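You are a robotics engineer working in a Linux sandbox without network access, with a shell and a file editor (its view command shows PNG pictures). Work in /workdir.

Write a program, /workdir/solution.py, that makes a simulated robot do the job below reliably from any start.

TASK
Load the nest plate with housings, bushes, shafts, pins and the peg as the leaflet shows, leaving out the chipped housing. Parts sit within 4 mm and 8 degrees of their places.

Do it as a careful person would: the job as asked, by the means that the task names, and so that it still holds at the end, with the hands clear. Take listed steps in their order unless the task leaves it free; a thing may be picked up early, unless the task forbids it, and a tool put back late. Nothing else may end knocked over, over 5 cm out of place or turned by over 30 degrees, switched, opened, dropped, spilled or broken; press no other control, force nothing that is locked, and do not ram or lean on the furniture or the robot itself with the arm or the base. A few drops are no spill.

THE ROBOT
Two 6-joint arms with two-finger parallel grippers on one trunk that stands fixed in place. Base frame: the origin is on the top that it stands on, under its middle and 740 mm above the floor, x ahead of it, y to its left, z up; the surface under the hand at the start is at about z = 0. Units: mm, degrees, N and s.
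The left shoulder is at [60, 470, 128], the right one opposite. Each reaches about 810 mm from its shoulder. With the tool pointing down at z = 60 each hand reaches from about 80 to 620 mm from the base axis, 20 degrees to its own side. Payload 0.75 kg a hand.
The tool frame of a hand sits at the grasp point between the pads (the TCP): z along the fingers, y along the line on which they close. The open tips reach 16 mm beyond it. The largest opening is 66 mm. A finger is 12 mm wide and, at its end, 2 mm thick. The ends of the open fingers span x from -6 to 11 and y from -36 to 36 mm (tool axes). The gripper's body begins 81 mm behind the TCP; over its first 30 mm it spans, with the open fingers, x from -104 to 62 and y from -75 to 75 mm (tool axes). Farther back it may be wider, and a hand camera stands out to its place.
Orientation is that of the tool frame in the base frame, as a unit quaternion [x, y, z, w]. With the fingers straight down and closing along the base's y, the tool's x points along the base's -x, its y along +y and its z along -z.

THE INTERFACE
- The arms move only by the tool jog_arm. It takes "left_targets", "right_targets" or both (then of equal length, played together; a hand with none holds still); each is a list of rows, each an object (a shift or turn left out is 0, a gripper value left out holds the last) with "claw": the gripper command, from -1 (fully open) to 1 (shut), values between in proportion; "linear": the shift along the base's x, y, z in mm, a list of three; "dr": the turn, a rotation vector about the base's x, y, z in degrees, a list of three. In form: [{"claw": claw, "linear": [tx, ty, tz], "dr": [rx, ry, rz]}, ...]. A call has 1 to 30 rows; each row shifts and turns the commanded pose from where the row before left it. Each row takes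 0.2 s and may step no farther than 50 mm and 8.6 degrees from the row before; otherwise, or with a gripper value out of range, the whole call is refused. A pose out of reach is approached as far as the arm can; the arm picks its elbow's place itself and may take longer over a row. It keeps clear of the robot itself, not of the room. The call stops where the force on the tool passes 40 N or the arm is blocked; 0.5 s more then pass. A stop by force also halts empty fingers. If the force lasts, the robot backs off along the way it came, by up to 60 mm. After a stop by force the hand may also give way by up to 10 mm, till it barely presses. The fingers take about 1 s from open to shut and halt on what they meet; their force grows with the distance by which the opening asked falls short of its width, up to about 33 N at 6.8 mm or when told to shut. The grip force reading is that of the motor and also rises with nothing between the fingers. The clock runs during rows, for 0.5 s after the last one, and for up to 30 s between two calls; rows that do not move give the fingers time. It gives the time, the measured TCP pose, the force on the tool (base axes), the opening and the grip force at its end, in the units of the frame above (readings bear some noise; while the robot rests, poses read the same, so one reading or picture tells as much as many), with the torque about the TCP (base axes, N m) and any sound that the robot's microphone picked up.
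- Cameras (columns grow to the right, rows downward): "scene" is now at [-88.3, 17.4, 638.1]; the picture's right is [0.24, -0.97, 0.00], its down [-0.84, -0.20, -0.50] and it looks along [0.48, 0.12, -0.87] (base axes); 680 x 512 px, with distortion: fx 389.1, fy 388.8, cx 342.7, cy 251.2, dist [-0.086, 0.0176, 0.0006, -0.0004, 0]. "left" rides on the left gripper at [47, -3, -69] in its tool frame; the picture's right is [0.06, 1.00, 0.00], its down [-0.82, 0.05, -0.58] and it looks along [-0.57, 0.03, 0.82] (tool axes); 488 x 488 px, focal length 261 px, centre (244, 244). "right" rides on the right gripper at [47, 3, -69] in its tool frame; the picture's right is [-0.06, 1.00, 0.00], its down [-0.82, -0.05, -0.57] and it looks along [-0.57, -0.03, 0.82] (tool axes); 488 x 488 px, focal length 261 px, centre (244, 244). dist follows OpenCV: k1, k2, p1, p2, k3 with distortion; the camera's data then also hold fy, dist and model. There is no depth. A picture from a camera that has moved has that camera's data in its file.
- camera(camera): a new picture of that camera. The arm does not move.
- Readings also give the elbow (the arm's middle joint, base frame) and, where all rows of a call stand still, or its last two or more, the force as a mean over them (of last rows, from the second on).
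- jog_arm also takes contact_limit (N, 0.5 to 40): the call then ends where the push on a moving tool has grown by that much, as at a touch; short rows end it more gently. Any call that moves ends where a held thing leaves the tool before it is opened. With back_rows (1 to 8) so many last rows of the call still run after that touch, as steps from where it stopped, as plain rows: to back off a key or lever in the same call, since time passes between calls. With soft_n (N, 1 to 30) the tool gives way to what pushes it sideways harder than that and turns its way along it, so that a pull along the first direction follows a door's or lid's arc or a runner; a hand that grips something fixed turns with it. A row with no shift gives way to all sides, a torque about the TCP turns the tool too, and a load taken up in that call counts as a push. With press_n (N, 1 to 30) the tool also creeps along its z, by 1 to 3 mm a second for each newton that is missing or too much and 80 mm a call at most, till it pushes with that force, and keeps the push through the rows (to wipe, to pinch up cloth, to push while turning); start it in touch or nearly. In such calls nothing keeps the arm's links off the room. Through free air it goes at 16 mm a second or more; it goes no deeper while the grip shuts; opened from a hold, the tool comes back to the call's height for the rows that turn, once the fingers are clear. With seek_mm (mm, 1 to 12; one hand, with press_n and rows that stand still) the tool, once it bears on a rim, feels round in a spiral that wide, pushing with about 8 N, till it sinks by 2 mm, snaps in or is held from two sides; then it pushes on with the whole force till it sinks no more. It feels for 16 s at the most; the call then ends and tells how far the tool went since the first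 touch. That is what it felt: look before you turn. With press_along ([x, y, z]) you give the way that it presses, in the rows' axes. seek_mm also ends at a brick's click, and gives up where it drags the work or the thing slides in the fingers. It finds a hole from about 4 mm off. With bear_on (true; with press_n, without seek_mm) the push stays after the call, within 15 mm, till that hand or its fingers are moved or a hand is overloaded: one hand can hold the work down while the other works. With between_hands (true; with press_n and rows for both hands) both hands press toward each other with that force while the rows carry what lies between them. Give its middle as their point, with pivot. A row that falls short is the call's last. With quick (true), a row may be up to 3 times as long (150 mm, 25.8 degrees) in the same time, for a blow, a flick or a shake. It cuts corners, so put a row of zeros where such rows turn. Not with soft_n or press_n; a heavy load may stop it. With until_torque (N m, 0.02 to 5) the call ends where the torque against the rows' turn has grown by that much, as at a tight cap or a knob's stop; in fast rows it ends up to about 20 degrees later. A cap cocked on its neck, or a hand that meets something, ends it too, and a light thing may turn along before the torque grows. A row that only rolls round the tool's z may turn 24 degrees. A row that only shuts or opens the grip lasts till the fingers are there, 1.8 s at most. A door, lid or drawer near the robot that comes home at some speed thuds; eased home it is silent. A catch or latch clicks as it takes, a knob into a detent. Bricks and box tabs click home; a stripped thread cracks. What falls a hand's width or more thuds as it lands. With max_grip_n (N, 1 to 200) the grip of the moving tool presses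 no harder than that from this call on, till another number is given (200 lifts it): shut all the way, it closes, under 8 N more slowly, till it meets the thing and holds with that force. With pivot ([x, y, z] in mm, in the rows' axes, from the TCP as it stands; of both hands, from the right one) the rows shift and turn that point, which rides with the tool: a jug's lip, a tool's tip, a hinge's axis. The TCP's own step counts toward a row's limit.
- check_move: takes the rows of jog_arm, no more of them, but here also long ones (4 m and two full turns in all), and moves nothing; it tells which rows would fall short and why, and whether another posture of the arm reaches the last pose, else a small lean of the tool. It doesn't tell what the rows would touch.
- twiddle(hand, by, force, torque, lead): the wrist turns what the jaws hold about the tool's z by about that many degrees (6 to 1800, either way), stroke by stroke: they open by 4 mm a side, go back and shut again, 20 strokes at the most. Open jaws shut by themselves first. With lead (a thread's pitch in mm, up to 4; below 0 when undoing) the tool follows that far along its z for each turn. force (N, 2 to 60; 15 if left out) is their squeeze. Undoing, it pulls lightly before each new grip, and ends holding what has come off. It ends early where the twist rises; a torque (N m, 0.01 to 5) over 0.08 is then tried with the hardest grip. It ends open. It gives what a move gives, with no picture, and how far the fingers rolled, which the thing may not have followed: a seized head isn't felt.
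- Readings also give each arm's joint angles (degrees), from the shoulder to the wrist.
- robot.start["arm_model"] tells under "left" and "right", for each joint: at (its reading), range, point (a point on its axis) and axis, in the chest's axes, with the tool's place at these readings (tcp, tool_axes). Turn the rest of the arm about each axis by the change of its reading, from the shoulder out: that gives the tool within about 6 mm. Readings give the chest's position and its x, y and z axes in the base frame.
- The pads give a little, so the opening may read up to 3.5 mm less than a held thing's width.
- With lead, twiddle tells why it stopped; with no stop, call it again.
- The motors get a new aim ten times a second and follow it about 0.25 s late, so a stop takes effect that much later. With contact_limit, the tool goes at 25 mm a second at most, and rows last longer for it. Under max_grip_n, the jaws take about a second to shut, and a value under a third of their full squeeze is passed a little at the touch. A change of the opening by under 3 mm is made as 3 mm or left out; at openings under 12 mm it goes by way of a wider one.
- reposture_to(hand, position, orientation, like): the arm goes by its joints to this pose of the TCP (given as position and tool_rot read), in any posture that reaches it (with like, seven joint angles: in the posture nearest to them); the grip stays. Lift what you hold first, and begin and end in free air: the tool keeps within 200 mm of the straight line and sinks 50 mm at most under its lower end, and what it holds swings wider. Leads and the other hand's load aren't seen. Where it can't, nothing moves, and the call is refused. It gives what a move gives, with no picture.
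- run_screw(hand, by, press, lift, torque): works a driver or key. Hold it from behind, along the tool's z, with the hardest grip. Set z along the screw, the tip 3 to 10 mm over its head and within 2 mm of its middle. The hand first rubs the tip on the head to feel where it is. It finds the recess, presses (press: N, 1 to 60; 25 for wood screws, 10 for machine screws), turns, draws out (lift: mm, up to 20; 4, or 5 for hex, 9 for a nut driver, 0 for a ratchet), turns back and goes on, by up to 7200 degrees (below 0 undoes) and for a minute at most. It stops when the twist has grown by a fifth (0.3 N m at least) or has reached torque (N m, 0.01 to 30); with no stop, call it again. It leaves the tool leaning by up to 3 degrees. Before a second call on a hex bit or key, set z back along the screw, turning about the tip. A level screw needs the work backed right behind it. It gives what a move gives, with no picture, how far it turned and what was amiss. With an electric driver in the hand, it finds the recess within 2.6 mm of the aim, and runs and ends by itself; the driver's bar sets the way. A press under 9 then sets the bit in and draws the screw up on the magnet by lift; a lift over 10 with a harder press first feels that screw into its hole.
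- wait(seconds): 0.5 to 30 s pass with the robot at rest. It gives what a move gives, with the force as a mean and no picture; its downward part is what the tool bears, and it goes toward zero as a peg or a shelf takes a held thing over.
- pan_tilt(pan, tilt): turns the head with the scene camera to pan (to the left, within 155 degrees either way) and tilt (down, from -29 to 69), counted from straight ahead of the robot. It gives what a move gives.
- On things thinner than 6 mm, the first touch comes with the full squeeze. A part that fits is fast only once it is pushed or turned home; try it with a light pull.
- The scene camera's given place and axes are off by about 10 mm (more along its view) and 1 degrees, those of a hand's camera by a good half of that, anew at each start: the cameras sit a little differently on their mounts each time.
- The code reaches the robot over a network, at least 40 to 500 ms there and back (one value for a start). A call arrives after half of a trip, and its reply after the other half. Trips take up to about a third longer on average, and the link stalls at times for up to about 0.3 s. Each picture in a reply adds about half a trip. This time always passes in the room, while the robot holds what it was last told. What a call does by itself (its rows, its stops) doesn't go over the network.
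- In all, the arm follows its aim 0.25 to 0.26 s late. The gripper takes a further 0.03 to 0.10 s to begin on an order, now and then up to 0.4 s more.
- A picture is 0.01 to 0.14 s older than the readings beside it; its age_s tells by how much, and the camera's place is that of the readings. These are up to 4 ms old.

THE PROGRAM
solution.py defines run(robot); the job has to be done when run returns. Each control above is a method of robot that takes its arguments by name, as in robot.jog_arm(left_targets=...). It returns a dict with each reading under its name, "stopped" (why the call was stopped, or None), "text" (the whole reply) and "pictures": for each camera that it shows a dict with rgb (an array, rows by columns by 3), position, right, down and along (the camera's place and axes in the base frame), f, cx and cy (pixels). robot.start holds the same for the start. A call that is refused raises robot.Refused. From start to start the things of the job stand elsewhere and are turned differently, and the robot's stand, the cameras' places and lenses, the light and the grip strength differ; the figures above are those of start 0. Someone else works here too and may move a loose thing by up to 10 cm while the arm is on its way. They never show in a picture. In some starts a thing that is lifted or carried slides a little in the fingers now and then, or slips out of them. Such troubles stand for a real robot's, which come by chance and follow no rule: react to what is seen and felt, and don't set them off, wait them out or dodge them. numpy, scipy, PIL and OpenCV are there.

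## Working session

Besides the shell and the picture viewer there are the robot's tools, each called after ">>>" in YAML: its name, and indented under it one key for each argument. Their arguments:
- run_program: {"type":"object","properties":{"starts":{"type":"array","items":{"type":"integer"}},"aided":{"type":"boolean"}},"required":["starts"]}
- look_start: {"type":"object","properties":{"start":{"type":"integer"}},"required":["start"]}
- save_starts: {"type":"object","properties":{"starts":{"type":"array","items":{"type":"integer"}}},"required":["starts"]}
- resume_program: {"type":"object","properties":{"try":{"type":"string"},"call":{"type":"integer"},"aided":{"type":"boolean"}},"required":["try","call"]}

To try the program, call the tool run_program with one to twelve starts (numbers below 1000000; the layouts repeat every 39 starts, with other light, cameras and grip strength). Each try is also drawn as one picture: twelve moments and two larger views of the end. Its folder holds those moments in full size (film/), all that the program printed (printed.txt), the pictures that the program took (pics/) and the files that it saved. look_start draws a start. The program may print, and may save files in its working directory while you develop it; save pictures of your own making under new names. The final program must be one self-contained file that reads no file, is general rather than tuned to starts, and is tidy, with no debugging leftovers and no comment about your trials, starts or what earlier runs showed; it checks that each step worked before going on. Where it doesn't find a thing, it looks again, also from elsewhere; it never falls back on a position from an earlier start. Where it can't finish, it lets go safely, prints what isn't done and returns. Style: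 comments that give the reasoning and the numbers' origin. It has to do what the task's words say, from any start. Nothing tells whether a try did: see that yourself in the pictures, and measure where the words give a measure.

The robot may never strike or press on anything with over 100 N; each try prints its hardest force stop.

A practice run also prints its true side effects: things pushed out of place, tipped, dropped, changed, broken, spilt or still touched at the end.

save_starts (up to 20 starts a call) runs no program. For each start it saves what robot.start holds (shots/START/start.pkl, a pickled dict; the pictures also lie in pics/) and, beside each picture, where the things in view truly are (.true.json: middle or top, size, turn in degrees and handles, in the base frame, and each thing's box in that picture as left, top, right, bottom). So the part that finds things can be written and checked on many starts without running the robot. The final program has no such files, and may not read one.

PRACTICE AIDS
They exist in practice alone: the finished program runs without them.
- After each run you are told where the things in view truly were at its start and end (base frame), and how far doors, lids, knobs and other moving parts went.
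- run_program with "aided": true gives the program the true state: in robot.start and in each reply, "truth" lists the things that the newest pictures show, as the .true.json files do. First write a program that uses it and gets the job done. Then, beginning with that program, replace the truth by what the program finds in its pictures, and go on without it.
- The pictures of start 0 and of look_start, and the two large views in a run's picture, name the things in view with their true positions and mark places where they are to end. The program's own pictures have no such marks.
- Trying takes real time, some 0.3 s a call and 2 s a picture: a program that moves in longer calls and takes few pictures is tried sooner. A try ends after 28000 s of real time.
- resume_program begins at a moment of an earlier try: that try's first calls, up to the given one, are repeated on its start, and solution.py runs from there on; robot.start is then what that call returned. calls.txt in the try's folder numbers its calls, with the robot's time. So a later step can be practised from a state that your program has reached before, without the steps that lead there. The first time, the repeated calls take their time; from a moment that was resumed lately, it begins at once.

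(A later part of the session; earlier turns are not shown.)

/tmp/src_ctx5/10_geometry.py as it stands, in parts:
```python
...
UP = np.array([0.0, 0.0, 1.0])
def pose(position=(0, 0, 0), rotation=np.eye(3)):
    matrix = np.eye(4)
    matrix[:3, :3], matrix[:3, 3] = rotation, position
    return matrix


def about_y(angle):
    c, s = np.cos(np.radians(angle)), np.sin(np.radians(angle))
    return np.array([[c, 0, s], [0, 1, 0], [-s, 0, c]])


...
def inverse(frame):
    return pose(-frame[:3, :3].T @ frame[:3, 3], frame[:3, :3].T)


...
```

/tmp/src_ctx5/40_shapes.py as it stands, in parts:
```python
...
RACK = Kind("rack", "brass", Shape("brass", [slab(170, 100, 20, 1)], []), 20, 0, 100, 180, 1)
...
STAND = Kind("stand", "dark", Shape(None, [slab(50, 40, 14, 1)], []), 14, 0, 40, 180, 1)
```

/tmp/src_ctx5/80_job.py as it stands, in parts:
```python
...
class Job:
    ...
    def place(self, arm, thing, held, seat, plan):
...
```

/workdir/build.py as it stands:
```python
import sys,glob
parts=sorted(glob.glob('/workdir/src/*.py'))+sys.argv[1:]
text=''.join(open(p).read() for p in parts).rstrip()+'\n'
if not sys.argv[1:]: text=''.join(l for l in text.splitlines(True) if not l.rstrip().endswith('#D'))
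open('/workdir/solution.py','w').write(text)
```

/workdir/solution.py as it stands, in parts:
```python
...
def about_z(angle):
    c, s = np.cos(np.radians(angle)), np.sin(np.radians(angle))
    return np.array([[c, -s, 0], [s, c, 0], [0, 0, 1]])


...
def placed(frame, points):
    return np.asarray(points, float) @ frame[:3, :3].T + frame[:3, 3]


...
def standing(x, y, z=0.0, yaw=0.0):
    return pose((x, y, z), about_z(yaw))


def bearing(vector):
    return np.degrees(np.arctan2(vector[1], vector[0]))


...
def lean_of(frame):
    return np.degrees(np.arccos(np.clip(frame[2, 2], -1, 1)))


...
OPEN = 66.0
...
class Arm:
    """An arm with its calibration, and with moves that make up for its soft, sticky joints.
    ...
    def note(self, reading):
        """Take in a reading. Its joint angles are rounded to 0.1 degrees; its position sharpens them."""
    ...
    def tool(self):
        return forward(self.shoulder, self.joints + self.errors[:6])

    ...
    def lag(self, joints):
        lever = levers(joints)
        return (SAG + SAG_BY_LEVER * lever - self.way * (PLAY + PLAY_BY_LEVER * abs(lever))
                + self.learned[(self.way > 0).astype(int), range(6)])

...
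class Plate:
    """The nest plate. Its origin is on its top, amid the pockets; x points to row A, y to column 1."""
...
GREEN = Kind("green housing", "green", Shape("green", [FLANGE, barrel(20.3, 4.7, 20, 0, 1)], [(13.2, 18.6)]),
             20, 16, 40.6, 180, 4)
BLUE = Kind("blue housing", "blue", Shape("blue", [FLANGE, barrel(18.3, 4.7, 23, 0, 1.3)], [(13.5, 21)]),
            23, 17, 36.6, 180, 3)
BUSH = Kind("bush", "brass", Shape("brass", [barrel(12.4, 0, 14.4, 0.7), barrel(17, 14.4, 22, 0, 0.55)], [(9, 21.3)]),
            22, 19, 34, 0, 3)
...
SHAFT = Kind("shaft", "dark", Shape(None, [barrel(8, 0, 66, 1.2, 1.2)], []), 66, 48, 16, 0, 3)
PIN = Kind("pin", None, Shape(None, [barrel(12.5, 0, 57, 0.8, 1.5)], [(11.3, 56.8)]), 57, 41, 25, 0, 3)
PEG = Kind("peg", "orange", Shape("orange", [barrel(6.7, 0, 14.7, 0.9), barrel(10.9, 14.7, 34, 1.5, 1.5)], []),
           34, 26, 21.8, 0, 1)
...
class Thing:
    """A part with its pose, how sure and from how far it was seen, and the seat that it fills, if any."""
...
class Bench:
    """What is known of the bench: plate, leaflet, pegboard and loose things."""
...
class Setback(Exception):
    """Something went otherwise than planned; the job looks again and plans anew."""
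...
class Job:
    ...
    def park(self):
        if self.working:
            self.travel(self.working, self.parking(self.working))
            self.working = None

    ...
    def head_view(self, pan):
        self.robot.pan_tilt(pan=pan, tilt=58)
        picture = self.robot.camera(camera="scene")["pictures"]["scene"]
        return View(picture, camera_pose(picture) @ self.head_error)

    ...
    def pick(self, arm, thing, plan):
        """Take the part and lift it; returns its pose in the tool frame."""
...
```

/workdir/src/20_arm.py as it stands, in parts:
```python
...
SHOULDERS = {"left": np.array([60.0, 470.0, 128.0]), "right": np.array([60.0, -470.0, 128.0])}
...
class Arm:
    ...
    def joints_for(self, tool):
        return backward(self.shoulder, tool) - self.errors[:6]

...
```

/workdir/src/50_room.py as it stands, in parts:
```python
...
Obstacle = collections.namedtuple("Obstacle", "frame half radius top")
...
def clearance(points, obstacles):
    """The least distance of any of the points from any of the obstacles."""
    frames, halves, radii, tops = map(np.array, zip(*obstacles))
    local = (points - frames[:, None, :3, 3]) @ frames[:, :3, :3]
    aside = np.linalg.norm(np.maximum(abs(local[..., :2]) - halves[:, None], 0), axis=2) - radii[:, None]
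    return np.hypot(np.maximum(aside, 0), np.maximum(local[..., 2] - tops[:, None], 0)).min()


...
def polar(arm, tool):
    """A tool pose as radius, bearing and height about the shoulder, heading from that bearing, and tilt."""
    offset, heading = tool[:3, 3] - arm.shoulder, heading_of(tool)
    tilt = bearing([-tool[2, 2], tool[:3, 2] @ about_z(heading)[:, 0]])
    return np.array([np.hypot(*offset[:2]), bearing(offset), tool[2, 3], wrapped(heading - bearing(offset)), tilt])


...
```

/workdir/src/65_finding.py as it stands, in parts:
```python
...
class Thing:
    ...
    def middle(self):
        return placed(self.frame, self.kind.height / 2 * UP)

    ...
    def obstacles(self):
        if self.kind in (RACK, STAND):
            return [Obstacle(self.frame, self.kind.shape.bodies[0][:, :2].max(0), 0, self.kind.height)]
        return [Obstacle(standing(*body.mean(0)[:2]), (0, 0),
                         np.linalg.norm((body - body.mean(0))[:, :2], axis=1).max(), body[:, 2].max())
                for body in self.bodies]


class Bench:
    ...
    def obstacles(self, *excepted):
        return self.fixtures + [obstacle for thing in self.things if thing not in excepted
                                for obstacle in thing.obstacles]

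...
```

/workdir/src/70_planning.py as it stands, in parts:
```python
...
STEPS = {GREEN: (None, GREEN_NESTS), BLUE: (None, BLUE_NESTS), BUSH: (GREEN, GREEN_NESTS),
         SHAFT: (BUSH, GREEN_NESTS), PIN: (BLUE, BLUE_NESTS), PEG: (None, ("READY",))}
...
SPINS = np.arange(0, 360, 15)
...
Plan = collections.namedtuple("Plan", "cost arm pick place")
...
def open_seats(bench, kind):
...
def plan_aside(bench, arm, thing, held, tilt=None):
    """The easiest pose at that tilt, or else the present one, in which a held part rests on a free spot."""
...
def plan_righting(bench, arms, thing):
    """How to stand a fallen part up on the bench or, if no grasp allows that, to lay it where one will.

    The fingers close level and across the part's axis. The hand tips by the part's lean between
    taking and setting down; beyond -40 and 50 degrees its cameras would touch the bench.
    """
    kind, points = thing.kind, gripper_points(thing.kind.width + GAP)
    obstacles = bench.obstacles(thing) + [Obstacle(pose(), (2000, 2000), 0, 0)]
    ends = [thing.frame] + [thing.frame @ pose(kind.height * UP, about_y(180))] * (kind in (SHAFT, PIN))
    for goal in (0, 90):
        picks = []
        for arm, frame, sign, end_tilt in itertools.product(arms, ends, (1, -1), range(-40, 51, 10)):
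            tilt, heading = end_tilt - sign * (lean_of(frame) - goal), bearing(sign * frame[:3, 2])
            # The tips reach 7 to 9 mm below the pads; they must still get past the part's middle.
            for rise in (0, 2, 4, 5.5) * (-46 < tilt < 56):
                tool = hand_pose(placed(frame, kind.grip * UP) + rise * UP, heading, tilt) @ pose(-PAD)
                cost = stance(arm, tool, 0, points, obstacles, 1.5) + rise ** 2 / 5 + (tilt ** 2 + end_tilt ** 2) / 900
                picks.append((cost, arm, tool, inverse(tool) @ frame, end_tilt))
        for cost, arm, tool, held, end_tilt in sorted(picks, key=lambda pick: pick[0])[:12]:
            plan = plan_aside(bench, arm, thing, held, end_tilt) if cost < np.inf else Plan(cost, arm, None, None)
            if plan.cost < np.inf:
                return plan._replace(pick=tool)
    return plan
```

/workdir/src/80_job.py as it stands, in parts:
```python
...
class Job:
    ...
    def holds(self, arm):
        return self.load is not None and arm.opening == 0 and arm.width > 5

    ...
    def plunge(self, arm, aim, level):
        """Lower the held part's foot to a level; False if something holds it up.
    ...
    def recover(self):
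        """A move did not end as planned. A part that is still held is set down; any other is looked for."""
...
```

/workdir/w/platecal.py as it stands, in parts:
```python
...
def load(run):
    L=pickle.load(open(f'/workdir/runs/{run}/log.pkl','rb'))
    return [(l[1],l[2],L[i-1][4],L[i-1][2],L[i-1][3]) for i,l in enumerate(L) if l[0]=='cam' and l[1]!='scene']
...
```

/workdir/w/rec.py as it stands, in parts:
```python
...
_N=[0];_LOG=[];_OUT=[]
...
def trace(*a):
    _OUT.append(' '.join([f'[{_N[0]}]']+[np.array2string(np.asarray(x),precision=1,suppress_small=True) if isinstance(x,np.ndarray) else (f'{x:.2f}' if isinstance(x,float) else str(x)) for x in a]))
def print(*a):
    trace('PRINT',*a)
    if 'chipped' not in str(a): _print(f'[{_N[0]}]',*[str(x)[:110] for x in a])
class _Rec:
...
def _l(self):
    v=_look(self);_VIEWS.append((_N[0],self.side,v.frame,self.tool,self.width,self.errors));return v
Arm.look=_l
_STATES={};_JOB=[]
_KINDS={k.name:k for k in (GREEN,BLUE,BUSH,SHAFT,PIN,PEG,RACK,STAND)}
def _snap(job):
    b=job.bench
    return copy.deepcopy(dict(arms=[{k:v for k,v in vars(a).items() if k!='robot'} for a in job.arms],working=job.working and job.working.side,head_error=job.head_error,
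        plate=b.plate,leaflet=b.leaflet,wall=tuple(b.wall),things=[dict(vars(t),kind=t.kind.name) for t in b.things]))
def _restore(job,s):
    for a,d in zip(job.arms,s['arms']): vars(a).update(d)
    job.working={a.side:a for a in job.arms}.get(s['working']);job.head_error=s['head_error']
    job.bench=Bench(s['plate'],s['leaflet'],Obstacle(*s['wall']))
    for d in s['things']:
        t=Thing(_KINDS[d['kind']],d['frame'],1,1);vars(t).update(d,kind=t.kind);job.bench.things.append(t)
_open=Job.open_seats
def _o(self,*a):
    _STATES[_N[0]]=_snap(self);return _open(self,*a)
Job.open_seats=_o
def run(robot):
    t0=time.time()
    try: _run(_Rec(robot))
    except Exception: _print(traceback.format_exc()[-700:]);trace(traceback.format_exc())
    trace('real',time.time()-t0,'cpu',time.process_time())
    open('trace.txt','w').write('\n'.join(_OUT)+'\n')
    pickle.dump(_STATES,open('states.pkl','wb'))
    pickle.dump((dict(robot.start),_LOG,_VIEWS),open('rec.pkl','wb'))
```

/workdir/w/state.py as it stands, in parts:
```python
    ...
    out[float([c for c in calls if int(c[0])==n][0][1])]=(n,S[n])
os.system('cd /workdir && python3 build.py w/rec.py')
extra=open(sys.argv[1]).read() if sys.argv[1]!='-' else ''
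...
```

```bash
cd /workdir && python3 - <<'E'
def sub(path,a,b,n=1):
    s=open(path).read();assert s.count(a)>=1,(path,a);open(path,'w').write(s.replace(a,b) if n==0 else s.replace(a,b,n))
P='/workdir/src/70_planning.py'
sub(P,'''        for arm, frame, sign, end_tilt in itertools.product(arms, ends, (1, -1), range(-40, 51, 10)):
            tilt, heading = end_tilt - sign * (lean_of(frame) - goal), bearing(sign * frame[:3, 2])
            # The tips reach 7 to 9 mm below the pads; they must still get past the part's middle.
            for rise in (0, 2, 4, 5.5) * (-46 < tilt < 56):
''','''        for arm, frame, spin, sign, end_tilt in itertools.product(arms, ends, SPINS, (1, -1), range(-40, 51, 10)):
            tilt, heading = end_tilt - sign * (lean_of(frame) - goal), bearing(frame[:3, 2]) + spin
            ahead, across = frame[:2, 2] @ about_z(heading)[:2, :2]
            if not -46 < tilt < 56 or max(abs(across), -sign * ahead) > np.sin(np.radians(FALLEN)):
                continue
            # The tips reach 7 to 9 mm below the pads; they must still get past the part's middle.
            for rise in (0, 2, 4, 5.5):
''')
sub(P,'''            if plan.cost < np.inf:
                return plan._replace(pick=tool)
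    return plan
''','''            if plan.cost < np.inf:
                return plan._replace(pick=tool)
    return Plan(np.inf, None, None, None)
''')
sub(P,'''        for cost, arm, tool, held, end_tilt in sorted(picks, key=lambda pick: pick[0])[:12]:
            plan = plan_aside(bench, arm, thing, held, end_tilt) if cost < np.inf else Plan(cost, arm, None, None)
''','''        for _, arm, tool, held, end_tilt in sorted((pick for pick in picks if pick[0] < np.inf), key=lambda pick: pick[0]):
            plan = plan_aside(bench, arm, thing, held, end_tilt)
''')
R='w/rec.py'
sub(R,'''_open=Job.open_seats
def _o(self,*a):
    _STATES[_N[0]]=_snap(self);return _open(self,*a)
Job.open_seats=_o
''','''_init=Job.__init__
def _i(self,robot): _init(self,robot);_JOB[:]=[self]
Job.__init__=_i
def _wrap(name):
    f=getattr(Job,name)
    def g(self,*a):
        _STATES.setdefault(_N[0],_snap(self));return f(self,*a)
    setattr(Job,name,g)
_wrap('advance');_wrap('recover')
_HUNTS=[]
_fa=getattr(Bench,'find_astray',None)
def _f(self,views,kind,spot):
    _HUNTS.append(dict(n=_N[0],views=[v.n for v in views],kind=kind.name,spot=spot,state=_snap(_JOB[0])))
    t=time.process_time();r=_fa(self,views,kind,spot)
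    if r: trace('  found',r.middle,'lean',lean_of(r.frame),r.rating,'cpu',time.process_time()-t)
    return r
Bench.find_astray=_f
''')
sub(R,"self.errors));return v","self.errors));v.n=_N[0];return v")
sub(R,"things=[dict(vars(t),kind=t.kind.name) for t in b.things]))","things=[dict(vars(t),kind=t.kind.name) for t in b.things],\n        load=job.load and dict(vars(job.load),kind=job.load.kind.name),hold=(job.taken,job.held,job.mishap)))")
sub(R,'''    for d in s['things']:
        t=Thing(_KINDS[d['kind']],d['frame'],1,1);vars(t).update(d,kind=t.kind);job.bench.things.append(t)
''','''    def mk(d):
        t=Thing(_KINDS[d['kind']],d['frame'],1,1);vars(t).update(d,kind=t.kind);return t
    job.bench.things=[mk(d) for d in s['things']]
    if 'hold' in s: job.load=s['load'] and mk(s['load']);job.taken,job.held,job.mishap=s['hold']
''')
sub(R,"    pickle.dump(_STATES,","    pickle.dump(_HUNTS,open('hunts.pkl','wb'))\n    pickle.dump(_STATES,")
sub(R,"if 'chipped' not in str(a):","if 'chipped' not in str(a) and 'injected' not in str(a):")
E
cat > w/drop.py <<'E'
# dev only: let parts go on purpose, to practise the recovery
_HAZ=0.016
_rng=np.random.default_rng(int(time.time()*1e6)%2**31)
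_play=Arm.play;_ARMED=[False]
def _p(self,rows):
    job=_JOB[0]
    if job.holds(self) and _ARMED[0] and any(rows):
        hits=[i for i in range(min(len(rows),26)) if _rng.random()<_HAZ]
        if hits:
            i=hits[0];c=1-2*min(self.width+9,66)/OPEN
            part=[dict(r,claw=1) for r in rows[:i]]+[dict(r,claw=c) for r in rows[i:i+3]]
            self.note(self.robot.jog_arm(**{self.side+'_targets':part}))
            self.note(self.robot.jog_arm(**{self.side+'_targets':[{'claw':1},{'claw':1}]}))
            self.command,self.command_known=self.joints-self.lag(self.joints),False
            trace('DROP',job.load.kind.name,(self.tool@job.held)[:3,3],self.width)
            raise Setback('injected drop')
    return _play(self,rows)
Arm.play=_p
def _arm(name,before,after):
    f=getattr(Job,name)
    def g(self,*a):
        if before is not None: _ARMED[0]=before
        r=f(self,*a)
        if after is not None: _ARMED[0]=after
        return r
    setattr(Job,name,g)
_arm('pick',False,True);_arm('descend',False,None)
E
cat > w/stub.py <<'E'
# dev only: truth instead of find_astray; parts that have fallen over are left lying
def _truth(ns):
    out=[]
    for n in ns:
        T=_LOG[n-1][2].get('truth') or [];out+=T if isinstance(T,list) else sum(T.values(),[])
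    return out
def _tk(t):
    n=t['name']
    if 'housing' in n: return GREEN if t['size'][2]<21.5 else BLUE
    return {'flanged bush':BUSH,'steel shaft':SHAFT,'thick pin':PIN,'ready peg':PEG}.get(n)
def _fa(self,views,kind,spot):
    ns=[v.n for v in views]
    for again in (0,1):
        c=[t for t in _truth(ns) if _tk(t) is kind and all(np.linalg.norm(o.middle-t['centre'])>22 for o in self.things if o.kind is kind)]
        if c or again: break
        _JOB[0].park();_JOB[0].head_view(0);ns=[_N[0]]
    nests=[s.nest for s in open_seats(self,kind)]
    if not c:
        trace('TRUTH none');STEPS[kind]=(STEPS[kind][0],tuple(n for n in STEPS[kind][1] if n!=nests[0]));return None
    t=min(c,key=lambda t:np.linalg.norm(t['centre']-spot));trace('TRUTH',t['centre'],t['tilt'],t['foot_top_z'],'moved',np.linalg.norm((t['centre']-spot)[:2]))
    th=Thing(kind,standing(*t['centre'][:2],t['centre'][2]-kind.height/2,t['yaw']),.9,200);th.astray=True;th.whole=True
    if t['tilt']>8:
        th.whole=False
        where=lambda n:np.linalg.norm((placed(self.plate,Plate.NESTS.get(n,Plate.SOCKET))-t['centre'])[:2])
        n0=min(nests,key=where)
        for k in STEPS: STEPS[k]=(STEPS[k][0],tuple(n for n in STEPS[k][1] if not (k is kind and n==n0) and where(n)>45))
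    return th
_ds=Job.do_step
def _d(self,kind):
    try: _ds(self,kind)
    except Setback as s: print('gave up',s)
Job.do_step=_d
Job.search=(lambda f:lambda self,kind,count:f(self,kind,count))(Job.search)
E
python3 build.py w/rec.py w/drop.py w/stub.py && python3 -m pyflakes solution.py 2>/dev/null | head; python3 -c "
import solution"
```

```text
(no output)
```

```bash
cd /workdir && cat >> w/recs.py <<'E'
KINDS={k.name:k for k in (GREEN,BLUE,BUSH,SHAFT,PIN,PEG,RACK,STAND)}
def restore(s):
    arms=[Arm(FakeRobot,side) for side in SHOULDERS]
    for a,d in zip(arms,s['arms']): vars(a).update(d)
    B=Bench(s['plate'],s['leaflet'],Obstacle(*s['wall']))
    for d in s['things']:
        t=Thing(KINDS[d['kind']],d['frame'],1,1);vars(t).update(d,kind=t.kind);B.things.append(t)
    return arms,B
E
cat > w/t9.py <<'E'
exec(open('/workdir/w/recs.py').read())
import time
S=pickle.load(open('runs/010_start8/states.pkl','rb'));print(sorted(S))
arms,B=restore(S[sorted(S)[9]]);print(B.plate[:2,3],[(t.kind.name[:5],t.seat) for t in B.things if t.seat])
rng=np.random.default_rng(0)
for k,lean,z,on in [(SHAFT,90,8,0),(SHAFT,90,24,1),(SHAFT,90,24,1),(SHAFT,60,41,1),(BUSH,71,15.5,0),(BUSH,71,15.5,0),(BUSH,180,11,0),(BUSH,71,31.5,1),(PIN,90,12.5,0),(PIN,90,31,1),(PEG,90,11,0),(PEG,180,17,0),(GREEN,104,22,0)]:
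    for i in range(300):
        xy=placed(B.plate,[rng.uniform(-80,80),rng.uniform(-150,120),0])[:2] if on else [rng.uniform(120,550),rng.uniform(-400,400)]
        f=pose(np.r_[xy,z],about_z(rng.uniform(0,360))@about_y(lean))@pose(-k.height/2*UP)
        t=Thing(k,f,1,1)
        if clearance(np.vstack(t.bodies)+4*UP,B.obstacles())>0: break
    t0=time.time();p=plan_righting(B,arms,t)
    if p.cost==np.inf: print(k.name,lean,on,'NONE');continue
    print(k.name,lean,on,round(p.cost,1),p.arm.side,polar(p.arm,p.pick).round(),polar(p.arm,p.place).round(),round(lean_of(p.place@inverse(p.pick)@f)),p.arm.joints_for(p.place)[3:].round(),round(time.time()-t0,1))
E
python3 w/t9.py
```

```text
[32, 34, 58, 83, 104, 128, 151, 171, 228, 252, 358, 439, 497, 522, 550, 572, 598, 622, 658, 712, 748]
[272.53 177.62] [('green', 'A3'), ('green', 'B2'), ('green', 'A1'), ('blue ', 'B1'), ('blue ', 'B3')]
shaft 90 0 2.6 left [247. -69.  15.  38. -40.] [ 411.  -81.   56. -129.   50.] 0 [-26. 105. 146.] 0.1
shaft 90 1 2.7 left [ 325.  -51.   31. -114.  -40.] [427. -34.  56. 124.  50.] 0 [  36.  105. -138.] 0.1
shaft 90 1 2.5 right [ 554.   61.   31. -158.  -40.] [ 446.   54.   56. -114.   50.] 0 [-36. 102. 130.] 0.1
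shaft 60 1 2.3 left [382. -58.  57.  69. -20.] [ 415.  -82.   58. -113.   40.] 0 [-27.  89. 137.] 0.1
bush 71 0 2.5 right [507.  48.  26. -49. -21.] [ 431.   50.   28. -125.   50.] 0 [-30. 105. 139.] 0.1
bush 71 0 0.0 right [532.  47.  29.   2.   9.] [441.  47.  26.  -2. -10.] 90 [ 2. 75. -1.] 0.2
bush 180 0 NONE
bush 71 1 2.5 left [305. -43.  41.  19. -31.] [450. -36.  29. 111.  40.] 0 [  36.   88. -130.] 0.1
pin 90 0 2.5 right [466.  45.  18. -84. -40.] [ 431.   48.   49. -123.   50.] 180 [-32. 106. 137.] 0.1
pin 90 1 NONE
peg 90 0 0.0 right [489.  32.  19. -13.   0.] [390.  18.  19.  -3.   0.] 90 [ 1. 55. -0.] 0.2
peg 180 0 2.7 right [335.  44.  17. -26. -40.] [ 442.   46.   19. -106.   50.] 90 [-39.  93. 131.] 0.2
green housing 104 0 0.5 right [435.  45.  29.  17.   4.] [414.  47.  36.  73. -10.] 90 [ -9.  65. -67.] 0.2
```

```bash
cd /workdir && python3 - <<'E'
def sub(path,a,b,n=1):
    s=open(path).read();assert s.count(a)>=1,(path,a);open(path,'w').write(s.replace(a,b) if n==0 else s.replace(a,b,n))
P='/workdir/src/70_planning.py'
sub(P,"for rise in (0, 2, 4, 5.5):","for rise in (0, 2, 4, 5.5, 8):")
sub(P,"picks.append((cost, arm, tool, inverse(tool) @ frame, end_tilt))","picks += [(cost, arm, tool, frame, end_tilt)] * (cost < np.inf)")
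sub(P,'''        for _, arm, tool, held, end_tilt in sorted((pick for pick in picks if pick[0] < np.inf), key=lambda pick: pick[0]):
            plan = plan_aside(bench, arm, thing, held, end_tilt)
            if plan.cost < np.inf:
''','''        for _, arm, tool, frame, end_tilt in sorted(picks, key=lambda pick: pick[0]):
            plan = plan_aside(bench, arm, thing, inverse(tool) @ frame, end_tilt)
            if plan.cost < np.inf:
                thing.frame = frame
''')
sub(P,"* (cost < np.inf)","* int(cost < np.inf)")
E
python3 w/t9.py | sed -n '8,9p'; python3 build.py w/rec.py w/drop.py w/stub.py
```

```text
bush 71 0 0.0 right [532.  47.  29.   2.   9.] [441.  47.  26.  -2. -10.] 90 [ 2. 75. -1.] 0.2
bush 180 0 3.0 left [577. -50.  14. 132. -40.] [440. -32.  25. 107.  50.] 90 [  43.   91. -132.] 0.2
```

>>> run_program:
  starts: [12,13,14,15,16,17]
  aided: true

```text
start 12: the program ran to its end; ended at 971 s after 525 calls; force stops 0; side effects: np pin on the floor; picture: runs/016_start12/film.png
truly, at the start (base frame, mm): printed housing middle [138.0, 124.0, 10.0], turned -62.0 degrees; printed housing middle [424.0, 398.0, 12.0], turned -110.0 degrees; flanged bush middle [494.0, -6.0, 11.0], turned 93.0 degrees; steel shaft middle [252.0, -254.0, 38.0], turned -95.0 degrees; thick pin middle [484.0, -145.0, 29.0], turned 143.0 degrees; printed housing middle [326.0, 415.0, 10.0], turned 69.0 degrees; printed housing middle [347.0, 296.0, 12.0], turned 91.0 degrees; flanged bush middle [61.0, -219.0, 11.0], turned -178.0 degrees; steel shaft middle [247.0, -310.0, 38.0], turned -95.0 degrees; thick pin middle [378.0, -156.0, 29.0], turned 109.0 degrees; printed housing middle [235.0, 334.0, 10.0], turned 123.0 degrees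; printed housing middle [542.0, 409.0, 12.0], turned 62.0 degrees; flanged bush middle [223.0, -175.0, 11.0], turned -156.0 degrees; steel shaft middle [242.0, -366.0, 38.0], turned -95.0 degrees; thick pin middle [384.0, -412.0, 29.0], turned 173.0 degrees; ready peg middle [426.0, -103.0, 17.0], turned 135.0 degrees
truly, at the end (base frame, mm): printed housing middle [367.0, 161.0, 24.0], turned -90.0 degrees; printed housing middle [282.0, 162.0, 26.0], turned -90.0 degrees; flanged bush middle [367.0, 160.0, 31.0], turned 79.0 degrees; steel shaft middle [252.0, -254.0, 38.0], turned -95.0 degrees; thick pin middle [368.0, 76.0, 43.0], turned 175.0 degrees; printed housing middle [282.0, 77.0, 24.0], turned 90.0 degrees; printed housing middle [283.0, -8.0, 26.0], turned 90.0 degrees; flanged bush middle [46.0, -215.0, 15.0], turned -156.0 degrees; steel shaft middle [247.0, -310.0, 38.0], turned -95.0 degrees; thick pin middle [-329.0, -132.0, -727.0], turned -171.0 degrees; printed housing middle [368.0, -7.0, 24.0], turned 90.0 degrees; printed housing middle [368.0, 76.0, 26.0], turned 90.0 degrees; flanged bush middle [209.0, -230.0, 11.0], turned 123.0 degrees; steel shaft middle [367.0, 160.0, 47.0], turned -19.0 degrees; thick pin middle [283.0, -9.0, 43.0], turned -134.0 degrees; ready peg middle [368.0, -82.0, 35.0], turned -178.0 degrees
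[408] Looking again: a pin does not seem to sit in B3.
[492] Looking again: a peg does not seem to sit in READY.

start 13: the program ran to its end; ended at 997 s after 493 calls; force stops 0; side effects: none; picture: runs/016_start13/film.png
truly, at the start (base frame, mm): printed housing middle [314.0, 335.0, 10.0], turned -111.0 degrees; printed housing middle [148.0, 249.0, 12.0], turned -29.0 degrees; flanged bush middle [177.0, 8.0, 11.0], turned 103.0 degrees; steel shaft middle [364.0, -128.0, 38.0], turned -85.0 degrees; thick pin middle [505.0, -37.0, 29.0], turned -65.0 degrees; printed housing middle [601.0, 397.0, 10.0], turned -15.0 degrees; printed housing middle [382.0, 466.0, 12.0], turned 37.0 degrees; flanged bush middle [642.0, -224.0, 11.0], turned 38.0 degrees; steel shaft middle [368.0, -184.0, 38.0], turned -85.0 degrees; thick pin middle [411.0, -383.0, 29.0], turned -64.0 degrees; printed housing middle [473.0, 514.0, 10.0], turned -9.0 degrees; printed housing middle [464.0, 132.0, 12.0], turned 45.0 degrees; flanged bush middle [86.0, -66.0, 11.0], turned -165.0 degrees; steel shaft middle [373.0, -240.0, 38.0], turned -85.0 degrees; thick pin middle [224.0, -188.0, 29.0], turned -85.0 degrees; ready peg middle [228.0, -115.0, 17.0], turned -113.0 degrees
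truly, at the end (base frame, mm): printed housing middle [369.0, 211.0, 24.0], turned -90.0 degrees; printed housing middle [282.0, 41.0, 26.0], turned -90.0 degrees; flanged bush middle [283.0, 128.0, 31.0], turned 119.0 degrees; steel shaft middle [364.0, -128.0, 38.0], turned -85.0 degrees; thick pin middle [505.0, -37.0, 29.0], turned -65.0 degrees; printed housing middle [368.0, 43.0, 24.0], turned -91.0 degrees; printed housing middle [283.0, 211.0, 26.0], turned -90.0 degrees; flanged bush middle [605.0, -257.0, 15.0], turned 19.0 degrees; steel shaft middle [369.0, 210.0, 47.0], turned -25.0 degrees; thick pin middle [168.0, -405.0, 13.0], turned 53.0 degrees; printed housing middle [283.0, 128.0, 24.0], turned -90.0 degrees; printed housing middle [369.0, 126.0, 26.0], turned 89.0 degrees; flanged bush middle [369.0, 210.0, 31.0], turned -133.0 degrees; steel shaft middle [286.0, 125.0, 50.0], turned 43.0 degrees; thick pin middle [282.0, 40.0, 43.0], turned -75.0 degrees; ready peg middle [228.0, -115.0, 17.0], turned -113.0 degrees
[108] Looking again: the fingers missed a green housing.
[366] Looking again: a shaft does not seem to sit in A1.
[419] Looking again: a pin is not where it was.
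[428] Looking again: a pin is not where it was.
[437] Looking again: a pin is not where it was.
spot)
  File "solution.py", line 1705, in _f
    t=time.process_time();r=_fa(self,views,kind,spot)
                            ~~~^^^^^^^^^^^^^^^^^^^^^^
  File "solution.py", line 1763, in _fa
    trace('TRUTH none');STEPS[kind]=(STEPS[kind][0],tuple(n for n in STEPS[kind][1] if n!=nests[0]));return None
                                                    ~~~~~^^^^^^^^^^^^^^^^^^^^^^^^^^^^^^^^^^^^^^^^^^
  File "solution.py", line 1763, in <genexpr>
    trace('TRUTH none');STEPS[kind]=(STEPS[kind][0],tuple(n for n in STEPS[kind][1] if n!=nests[0]));return None
                                                                                          ~~~~~^^^
IndexError: list index out of range

start 14: the program ran to its end; ended at 692 s after 413 calls; force stops 0; side effects: none; picture: runs/016_start14/film.png
truly, at the start (base frame, mm): printed housing middle [67.0, 229.0, 10.0], turned 55.0 degrees; printed housing middle [163.0, 151.0, 12.0], turned -20.0 degrees; flanged bush middle [106.0, -10.0, 11.0], turned -78.0 degrees; steel shaft middle [270.0, -219.0, 38.0], turned -90.0 degrees; thick pin middle [202.0, -248.0, 29.0], turned -10.0 degrees; printed housing middle [482.0, 400.0, 10.0], turned -79.0 degrees; printed housing middle [317.0, 319.0, 12.0], turned 64.0 degrees; flanged bush middle [362.0, -442.0, 11.0], turned -38.0 degrees; steel shaft middle [270.0, -275.0, 38.0], turned -90.0 degrees; thick pin middle [285.0, -446.0, 29.0], turned 100.0 degrees; printed housing middle [599.0, 541.0, 10.0], turned -16.0 degrees; printed housing middle [201.0, 394.0, 12.0], turned -173.0 degrees; flanged bush middle [512.0, -423.0, 11.0], turned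 -83.0 degrees; steel shaft middle [270.0, -331.0, 38.0], turned -90.0 degrees; thick pin middle [455.0, -8.0, 29.0], turned -15.0 degrees; ready peg middle [666.0, -292.0, 17.0], turned 64.0 degrees
truly, at the end (base frame, mm): printed housing middle [282.0, 76.0, 24.0], turned 90.0 degrees; printed housing middle [283.0, 162.0, 26.0], turned -90.0 degrees; flanged bush middle [367.0, 162.0, 31.0], turned -91.0 degrees; steel shaft middle [216.0, -225.0, 8.0], turned -168.0 degrees; thick pin middle [367.0, 78.0, 43.0], turned -4.0 degrees; printed housing middle [367.0, 161.0, 24.0], turned -90.0 degrees; printed housing middle [367.0, 78.0, 26.0], turned 90.0 degrees; flanged bush middle [366.0, -6.0, 39.0], turned 24.0 degrees; steel shaft middle [270.0, -274.0, 38.0], turned -91.0 degrees; thick pin middle [282.0, -413.0, 13.0], turned -180.0 degrees; printed housing middle [367.0, -7.0, 24.0], turned -91.0 degrees; printed housing middle [282.0, -9.0, 26.0], turned 90.0 degrees; flanged bush middle [282.0, 76.0, 31.0], turned -9.0 degrees; steel shaft middle [282.0, 76.0, 47.0], turned -46.0 degrees; thick pin middle [282.0, 161.0, 43.0], turned -27.0 degrees; ready peg middle [368.0, -82.0, 35.0], turned 103.0 degrees
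[38] Looking again: a green housing has gone from under the hand.
[330] Looking again: stopped in row 7 (right hand): the held thing left the tool.

start 15: the program ran to its end; ended at 1617 s after 966 calls; force stops 0; side effects: none; picture: runs/016_start15/film.png
truly, at the start (base frame, mm): printed housing middle [386.0, 502.0, 10.0], turned -79.0 degrees; printed housing middle [371.0, 602.0, 12.0], turned 36.0 degrees; flanged bush middle [457.0, 193.0, 11.0], turned -13.0 degrees; steel shaft middle [270.0, -119.0, 38.0], turned -90.0 degrees; thick pin middle [418.0, -123.0, 29.0], turned -42.0 degrees; printed housing middle [274.0, 434.0, 10.0], turned 133.0 degrees; printed housing middle [140.0, 203.0, 12.0], turned 166.0 degrees; flanged bush middle [365.0, -48.0, 11.0], turned 5.0 degrees; steel shaft middle [270.0, -175.0, 38.0], turned -90.0 degrees; thick pin middle [477.0, -57.0, 29.0], turned -42.0 degrees; printed housing middle [620.0, 535.0, 10.0], turned 51.0 degrees; printed housing middle [477.0, 310.0, 12.0], turned 139.0 degrees; flanged bush middle [468.0, -236.0, 11.0], turned -97.0 degrees; steel shaft middle [270.0, -231.0, 38.0], turned -90.0 degrees; thick pin middle [208.0, -89.0, 29.0], turned 137.0 degrees; ready peg middle [302.0, -311.0, 17.0], turned 4.0 degrees
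truly, at the end (base frame, mm): printed housing middle [365.0, 350.0, 10.0], turned 153.0 degrees; printed housing middle [283.0, 261.0, 26.0], turned -90.0 degrees; flanged bush middle [368.0, 91.0, 31.0], turned -32.0 degrees; steel shaft middle [270.0, -119.0, 38.0], turned -90.0 degrees; thick pin middle [369.0, 178.0, 43.0], turned 18.0 degrees; printed housing middle [283.0, 177.0, 24.0], turned 90.0 degrees; printed housing middle [283.0, 92.0, 26.0], turned 90.0 degrees; flanged bush middle [365.0, -48.0, 11.0], turned 5.0 degrees; steel shaft middle [270.0, -175.0, 38.0], turned -90.0 degrees; thick pin middle [283.0, 92.0, 43.0], turned -8.0 degrees; printed housing middle [368.0, 91.0, 24.0], turned -91.0 degrees; printed housing middle [369.0, 178.0, 26.0], turned 90.0 degrees; flanged bush middle [468.0, -236.0, 11.0], turned -97.0 degrees; steel shaft middle [270.0, -231.0, 38.0], turned -90.0 degrees; thick pin middle [284.0, 260.0, 43.0], turned 168.0 degrees; ready peg middle [368.0, 18.0, 35.0], turned 34.0 degrees
bush has gone from under the hand.
[423] Looking again: a bush has gone from under the hand.
[434] Looking again: a bush has gone from under the hand.
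[445] Looking again: a bush has gone from under the hand.
[456] Looking again: a bush has gone from under the hand.
[467] Looking again: a bush has gone from under the hand.
[478] Looking again: a bush has gone from under the hand.
[489] Looking again: a bush has gone from under the hand.
[500] Looking again: a bush has gone from under the hand.
[511] Looking again: a bush has gone from under the hand.
[522] Looking again: a bush has gone from under the hand.
[533] Looking again: a bush has gone from under the hand.
[540] gave up no bush can be found and brought to its seat
[633] Looking again: a pin does not seem to sit in A2.
[644] Looking again: a pin has gone from under the hand.
[655] Looking again: a pin has gone from under the hand.
[666] Looking again: a pin has gone from under the hand.
[677] Looking again: a pin has gone from under the hand.
[688] Looking again: a pin has gone from under the hand.
[699] Looking again: a pin has gone from under the hand.
[710] Looking again: a pin has gone from under the hand.
[721] Looking again: a pin has gone from under the hand.
[732] Looking again: a pin has gone from under the hand.
[743] Looking again: a pin has gone from under the hand.
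[754] Looking again: a pin has gone from under the hand.
[765] Looking again: a pin has gone from under the hand.
[776] Looking again: a pin has gone from under the hand.
[776] gave up no pin can be found and brought to its seat
[809] Looking again: a peg does not seem to sit in READY.
[821] Looking again: a peg has gone from under the hand.
[832] Looking again: a peg has gone from under the hand.
[843] Looking again: a peg has gone from under the hand.
[854] Looking again: a peg has gone from under the hand.
[865] Looking again: a peg has gone from under the hand.
[876] Looking again: a peg has gone from under the hand.
[887] Looking again: a peg has gone from under the hand.
[898] Looking again: a peg has gone from under the hand.
[909] Looking again: a peg has gone from under the hand.
[920] Looking again: a peg has gone from under the hand.
[931] Looking again: a peg has gone from under the hand.
[942] Looking again: a peg has gone from under the hand.
[953] Looking again: a peg has gone from under the hand.
[964] Looking again: a peg has gone from under the hand.
[964] gave up no peg can be found and brought to its seat

start 16: the program ran to its end; ended at 1551 s after 954 calls; force stops 0; side effects: none; picture: runs/016_start16/film.png
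truly, at the start (base frame, mm): printed housing middle [468.0, 37.0, 10.0], turned 41.0 degrees; printed housing middle [527.0, 272.0, 12.0], turned 103.0 degrees; flanged bush middle [561.0, -450.0, 11.0], turned 29.0 degrees; steel shaft middle [269.0, -270.0, 38.0], turned -86.0 degrees; thick pin middle [487.0, -495.0, 29.0], turned -7.0 degrees; printed housing middle [310.0, 195.0, 10.0], turned 42.0 degrees; printed housing middle [342.0, 288.0, 12.0], turned 25.0 degrees; flanged bush middle [92.0, -253.0, 11.0], turned -81.0 degrees; steel shaft middle [272.0, -325.0, 38.0], turned -86.0 degrees; thick pin middle [406.0, -258.0, 29.0], turned 16.0 degrees; printed housing middle [504.0, 410.0, 10.0], turned 102.0 degrees; printed housing middle [140.0, 301.0, 12.0], turned 100.0 degrees; flanged bush middle [166.0, -282.0, 11.0], turned -25.0 degrees; steel shaft middle [276.0, -381.0, 38.0], turned -86.0 degrees; thick pin middle [569.0, -309.0, 29.0], turned -37.0 degrees; ready peg middle [386.0, -348.0, 17.0], turned 145.0 degrees
truly, at the end (base frame, mm): printed housing middle [369.0, -108.0, 24.0], turned 90.0 degrees; printed housing middle [281.0, -93.0, 43.0], turned 90.0 degrees; flanged bush middle [283.0, -24.0, 31.0], turned 90.0 degrees; steel shaft middle [369.0, -108.0, 47.0], turned -85.0 degrees; thick pin middle [281.0, -93.0, 42.0], turned 40.0 degrees; printed housing middle [283.0, -23.0, 24.0], turned 90.0 degrees; printed housing middle [283.0, 62.0, 26.0], turned -90.0 degrees; flanged bush middle [369.0, -108.0, 31.0], turned -123.0 degrees; steel shaft middle [272.0, -325.0, 38.0], turned -86.0 degrees; thick pin middle [367.0, -22.0, 43.0], turned 31.0 degrees; printed housing middle [369.0, 62.0, 24.0], turned 90.0 degrees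; printed housing middle [367.0, -23.0, 26.0], turned 90.0 degrees; flanged bush middle [369.0, 62.0, 31.0], turned -30.0 degrees; steel shaft middle [276.0, -381.0, 38.0], turned -86.0 degrees; thick pin middle [275.0, -254.0, 49.0], turned -50.0 degrees; ready peg middle [368.0, -182.0, 35.0], turned 179.0 degrees
hand.
[340] Looking again: a bush has gone from under the hand.
[351] Looking again: a bush has gone from under the hand.
[362] Looking again: a bush has gone from under the hand.
[373] Looking again: a bush has gone from under the hand.
[384] Looking again: a bush has gone from under the hand.
[395] Looking again: a bush has gone from under the hand.
[406] Looking again: a bush has gone from under the hand.
[417] Looking again: a bush has gone from under the hand.
[428] Looking again: a bush has gone from under the hand.
[435] gave up no bush can be found and brought to its seat
[459] Looking again: a shaft has gone from under the hand.
[470] Looking again: a shaft has gone from under the hand.
[481] Looking again: a shaft has gone from under the hand.
[492] Looking again: a shaft has gone from under the hand.
[503] Looking again: a shaft has gone from under the hand.
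[514] Looking again: a shaft has gone from under the hand.
[525] Looking again: a shaft has gone from under the hand.
[536] Looking again: a shaft has gone from under the hand.
[547] Looking again: a shaft has gone from under the hand.
[558] Looking again: a shaft has gone from under the hand.
[569] Looking again: a shaft has gone from under the hand.
[580] Looking again: a shaft has gone from under the hand.
[591] Looking again: a shaft has gone from under the hand.
[602] Looking again: a shaft has gone from under the hand.
[609] gave up no shaft can be found and brought to its seat
[635] Looking again: a pin does not seem to sit in B3.
[710] Looking again: a pin has gone from under the hand.
[721] Looking again: a pin has gone from under the hand.
[732] Looking again: a pin has gone from under the hand.
[743] Looking again: a pin has gone from under the hand.
[754] Looking again: a pin has gone from under the hand.
[765] Looking again: a pin has gone from under the hand.
[776] Looking again: a pin has gone from under the hand.
[787] Looking again: a pin has gone from under the hand.
[799] Looking again: a pin has gone from under the hand.
[810] Looking again: a pin has gone from under the hand.
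[821] Looking again: a pin has gone from under the hand.
[832] Looking again: a pin has gone from under the hand.
[832] gave up no pin can be found and brought to its seat
[861] Looking again: a peg does not seem to sit in READY.
[872] Looking again: a peg has gone from under the hand.
[883] Looking again: a peg has gone from under the hand.
[924] Looking again: a peg does not seem to sit in READY.

start 17: the program ran to its end; ended at 984 s after 509 calls; force stops 0; side effects: none; picture: runs/016_start17/film.png
truly, at the start (base frame, mm): printed housing middle [309.0, 507.0, 10.0], turned -10.0 degrees; printed housing middle [486.0, 46.0, 12.0], turned 128.0 degrees; flanged bush middle [469.0, -33.0, 11.0], turned -14.0 degrees; steel shaft middle [292.0, -257.0, 38.0], turned -91.0 degrees; thick pin middle [560.0, -276.0, 29.0], turned -115.0 degrees; printed housing middle [574.0, 398.0, 10.0], turned -93.0 degrees; printed housing middle [195.0, 131.0, 12.0], turned 45.0 degrees; flanged bush middle [389.0, -180.0, 11.0], turned 128.0 degrees; steel shaft middle [291.0, -313.0, 38.0], turned -91.0 degrees; thick pin middle [143.0, -97.0, 29.0], turned -10.0 degrees; printed housing middle [297.0, 397.0, 10.0], turned -93.0 degrees; printed housing middle [209.0, 279.0, 12.0], turned 129.0 degrees; flanged bush middle [520.0, -380.0, 11.0], turned 12.0 degrees; steel shaft middle [290.0, -369.0, 38.0], turned -91.0 degrees; thick pin middle [139.0, -329.0, 29.0], turned 175.0 degrees; ready peg middle [348.0, -442.0, 17.0], turned -118.0 degrees
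truly, at the end (base frame, mm): printed housing middle [282.0, 76.0, 24.0], turned -90.0 degrees; printed housing middle [283.0, -9.0, 26.0], turned 90.0 degrees; flanged bush middle [468.0, -32.0, 11.0], turned -14.0 degrees; steel shaft middle [292.0, -257.0, 38.0], turned -91.0 degrees; thick pin middle [538.0, 198.0, 12.0], turned -151.0 degrees; printed housing middle [367.0, -9.0, 24.0], turned -90.0 degrees; printed housing middle [368.0, 76.0, 26.0], turned 90.0 degrees; flanged bush middle [389.0, -180.0, 11.0], turned 128.0 degrees; steel shaft middle [291.0, -313.0, 38.0], turned -91.0 degrees; thick pin middle [282.0, 161.0, 43.0], turned 4.0 degrees; printed housing middle [369.0, 161.0, 24.0], turned -90.0 degrees; printed housing middle [283.0, 162.0, 26.0], turned 90.0 degrees; flanged bush middle [366.0, -8.0, 31.0], turned 46.0 degrees; steel shaft middle [290.0, -369.0, 38.0], turned -91.0 degrees; thick pin middle [283.0, -9.0, 43.0], turned 174.0 degrees; ready peg middle [351.0, -153.0, 11.0], turned 163.0 degrees
[245] Looking again: a bush does not seem to sit in A3.
[257] Looking again: a bush has gone from under the hand.
[268] Looking again: a bush has gone from under the hand.
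[279] Looking again: a bush has gone from under the hand.
[290] Looking again: a bush has gone from under the hand.
[301] Looking again: a bush has gone from under the hand.
[312] Looking again: a bush has gone from under the hand.
[323] Looking again: a bush has gone from under the hand.
[334] Looking again: a bush has gone from under the hand.
[345] Looking again: a bush has gone from under the hand.
[356] Looking again: a bush has gone from under the hand.
[367] Looking again: a bush has gone from under the hand.
[378] Looking again: a bush has gone from under the hand.
[389] Looking again: a bush has gone from under the hand.
[400] Looking again: a bush has gone from under the hand.
[407] gave up no bush can be found and brought to its seat
```

```bash
cd /workdir && sed -i "s/    if 'chipped' not in str(a) and 'injected' not in str(a): _print.*/    if 'Looking again' not in str(a): _print(f'[{_N[0]}]',*[str(x)[:150] for x in a])/" w/rec.py && for s in 12 13 14 15 16 17; do echo "== $s"; grep -A4 "DROP\|!!" runs/016_start$s/trace.txt | grep "DROP\|TRUTH\|!!" | cut -c1-100; done
```

```text
== 12
[71] DROP green housing [308.  139.   88.5] 0.00
[79] TRUTH [202.0, 130.0, 10.0] 0 [0.0, 20.0] moved 106.37
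[89] DROP green housing [204.3 129.4  92.5] 0.00
[97] TRUTH [196.0, 128.0, 10.0] 0 [0.0, 20.0] moved 8.34
[107] DROP green housing [197.8 126.   93.9] 0.00
[115] TRUTH [196.0, 130.0, 10.0] 0 [0.0, 20.0] moved 4.47
[130] DROP green housing [367.4 164.3  30.2] 0.00
[138] TRUTH [369.0, 162.0, 24.0] 0 [14.0, 34.0] moved 2.76
[226] DROP blue housing [368.7  79.4  46.2] 0.00
[234] TRUTH [364.0, 79.0, 29.0] 5 [14.0, 44.0] moved 4.77
[292] DROP bush [ 229.1 -178.8   92.6] 0.00
[300] TRUTH [209.0, -230.0, 11.0] 180 [0.0, 22.0] moved 55.17
[310] DROP bush [  69.3 -223.    74.3] 0.00
[318] TRUTH [46.0, -215.0, 15.0] 71 [-8.0, 38.0] moved 24.42
[455] DROP pin [170.6   2.1   1. ] 23.80
[459] DROP pin [ 349.5 -161.9   95. ] 0.00
[467] TRUTH [-329.0, -132.0, -727.0] 90 [-745.0, -710.0] moved 679.06
== 13
[67] DROP green housing [370.3 221.5  91.1] 0.00
[75] TRUTH [334.0, 310.0, 10.0] 0 [0.0, 20.0] moved 95.61
[175] DROP blue housing [242.1 101.2  91.3] 0.00
[183] TRUTH [199.0, 153.0, 12.0] 0 [0.0, 23.0] moved 67.34
[246] DROP bush [287.4 130.   66.7] 0.00
[254] TRUTH [284.0, 128.0, 31.0] 0 [20.0, 42.0] moved 3.97
[270] DROP bush [368.9 211.9  47.9] 0.00
[278] TRUTH [367.0, 211.0, 31.0] 0 [20.0, 42.0] moved 2.17
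[290] DROP bush [ 518.9 -275.7   90.7] 0.00
[298] TRUTH [605.0, -257.0, 15.0] 71 [-11.0, 41.0] moved 88.02
[311] DROP shaft [286.7 127.8  70.8] 0.00
[320] TRUTH [286.0, 125.0, 50.0] 90 [40.0, 59.0] moved 3.02
[385] DROP pin [ 249.4 -102.8   91.3] 0.00
[393] TRUTH [224.0, -188.0, 29.0] 0 [0.0, 57.0] moved 88.89
== 14
[60] DROP green housing [284.   78.4  29.9] 0.00
[68] TRUTH [281.0, 77.0, 24.0] 0 [14.0, 34.0] moved 3.27
[108] DROP green housing [476.6 514.2  91.9] 0.00
[116] TRUTH [571.0, 546.0, 10.0] 0 [0.0, 20.0] moved 99.69
[221] DROP bush [371.5  -9.6  61.6] 0.00
[229] TRUTH [366.0, -6.0, 39.0] 29 [20.0, 59.0] moved 6.49
[313] DROP shaft [ 272.  -216.6   77.9] 0.00
[321] TRUTH [216.0, -225.0, 8.0] 90 [-3.0, 19.0] moved 56.27
[330] !! jog_arm stopped in row 7 (right hand): the held thing left the tool; the commanded pose is 
[338] TRUTH [282.0, -413.0, 13.0] 90 [0.0, 26.0] moved 32.88
[377] DROP pin [368.8  77.2  93.1] 0.00
[386] TRUTH [367.0, 78.0, 43.0] 0 [14.0, 71.0] moved 2.09
[404] DROP peg [369.  -83.4  42.6] 0.00
[412] TRUTH [368.0, -82.0, 35.0] 0 [18.0, 52.0] moved 1.75
== 15
[45] DROP green housing [287.3 180.5  45. ] 0.00
[53] TRUTH [281.0, 178.0, 24.0] 0 [14.0, 34.0] moved 6.74
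[98] DROP green housing [361.3 369.4  93.5] 0.00
[106] TRUTH [329.0, 426.0, 10.0] 0 [0.0, 20.0] moved 65.16
[116] DROP green housing [331.8 432.   95.6] 0.00
[124] TRUTH [330.0, 431.0, 10.0] 0 [0.0, 20.0] moved 1.86
[135] DROP green housing [373.3 268.9  90.7] 0.00
[143] TRUTH [365.0, 350.0, 10.0] 180 [0.0, 20.0] moved 81.57
[204] DROP blue housing [387.7 216.5  92.1] 0.00
[212] TRUTH [528.0, 344.0, 12.0] 0 [0.0, 23.0] moved 189.51
[335] DROP blue housing [232.7 127.8  92.6] 0.00
[343] TRUTH [188.0, 152.0, 12.0] 0 [0.0, 23.0] moved 50.81
[378] DROP bush [373.5  98.7  68.7] 0.00
[386] TRUTH [368.0, 91.0, 31.0] 0 [20.0, 42.0] moved 9.48
== 16
[118] DROP blue housing [308.8 122.1  91.4] 0.00
[126] TRUTH [329.0, 169.0, 12.0] 0 [0.0, 23.0] moved 51.13
[209] DROP bush [ 550.4 -453.7   55.2] 0.00
[217] TRUTH [558.0, -444.0, 11.0] 0 [0.0, 22.0] moved 12.33
[271] DROP bush [ 192.5 -227.9   92.2] 0.00
[279] TRUTH [157.0, -270.0, 11.0] 0 [0.0, 22.0] moved 55.00
[287] !! jog_arm stopped in row 6 (right hand): the held thing left the tool; the commanded pose is 
[293] TRUTH [153.0, -267.0, 11.0] 0 [0.0, 22.0] moved 8.64
[447] DROP shaft [ 361.6 -111.1   90.4] 0.00
[455] TRUTH [369.0, -108.0, 47.0] 0 [14.0, 80.0] moved 8.21
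[653] DROP pin [ 278.5 -110.3   93.6] 0.00
[661] TRUTH [281.0, -93.0, 42.0] 45 [10.0, 75.0] moved 17.69
[698] DROP pin [ 175.1 -196.1   96.3] 0.00
[706] TRUTH [275.0, -254.0, 49.0] 0 [20.0, 77.0] moved 115.40
== 17
[91] DROP green housing [373.4  -9.1  44. ] 0.00
[99] TRUTH [369.0, -8.0, 24.0] 0 [14.0, 34.0] moved 4.60
[186] DROP blue housing [430.7  19.7  87.7] 0.00
[194] TRUTH [465.0, 30.0, 12.0] 0 [0.0, 23.0] moved 35.77
[475] DROP pin [395.8  54.5  91.6] 0.00
[484] TRUTH [538.0, 198.0, 12.0] 90 [-5.0, 30.0] moved 201.99
[500] DROP peg [372.9 -84.   45.1] 0.00
[508] TRUTH [351.0, -153.0, 11.0] 90 [-3.0, 25.0] moved 72.35
```

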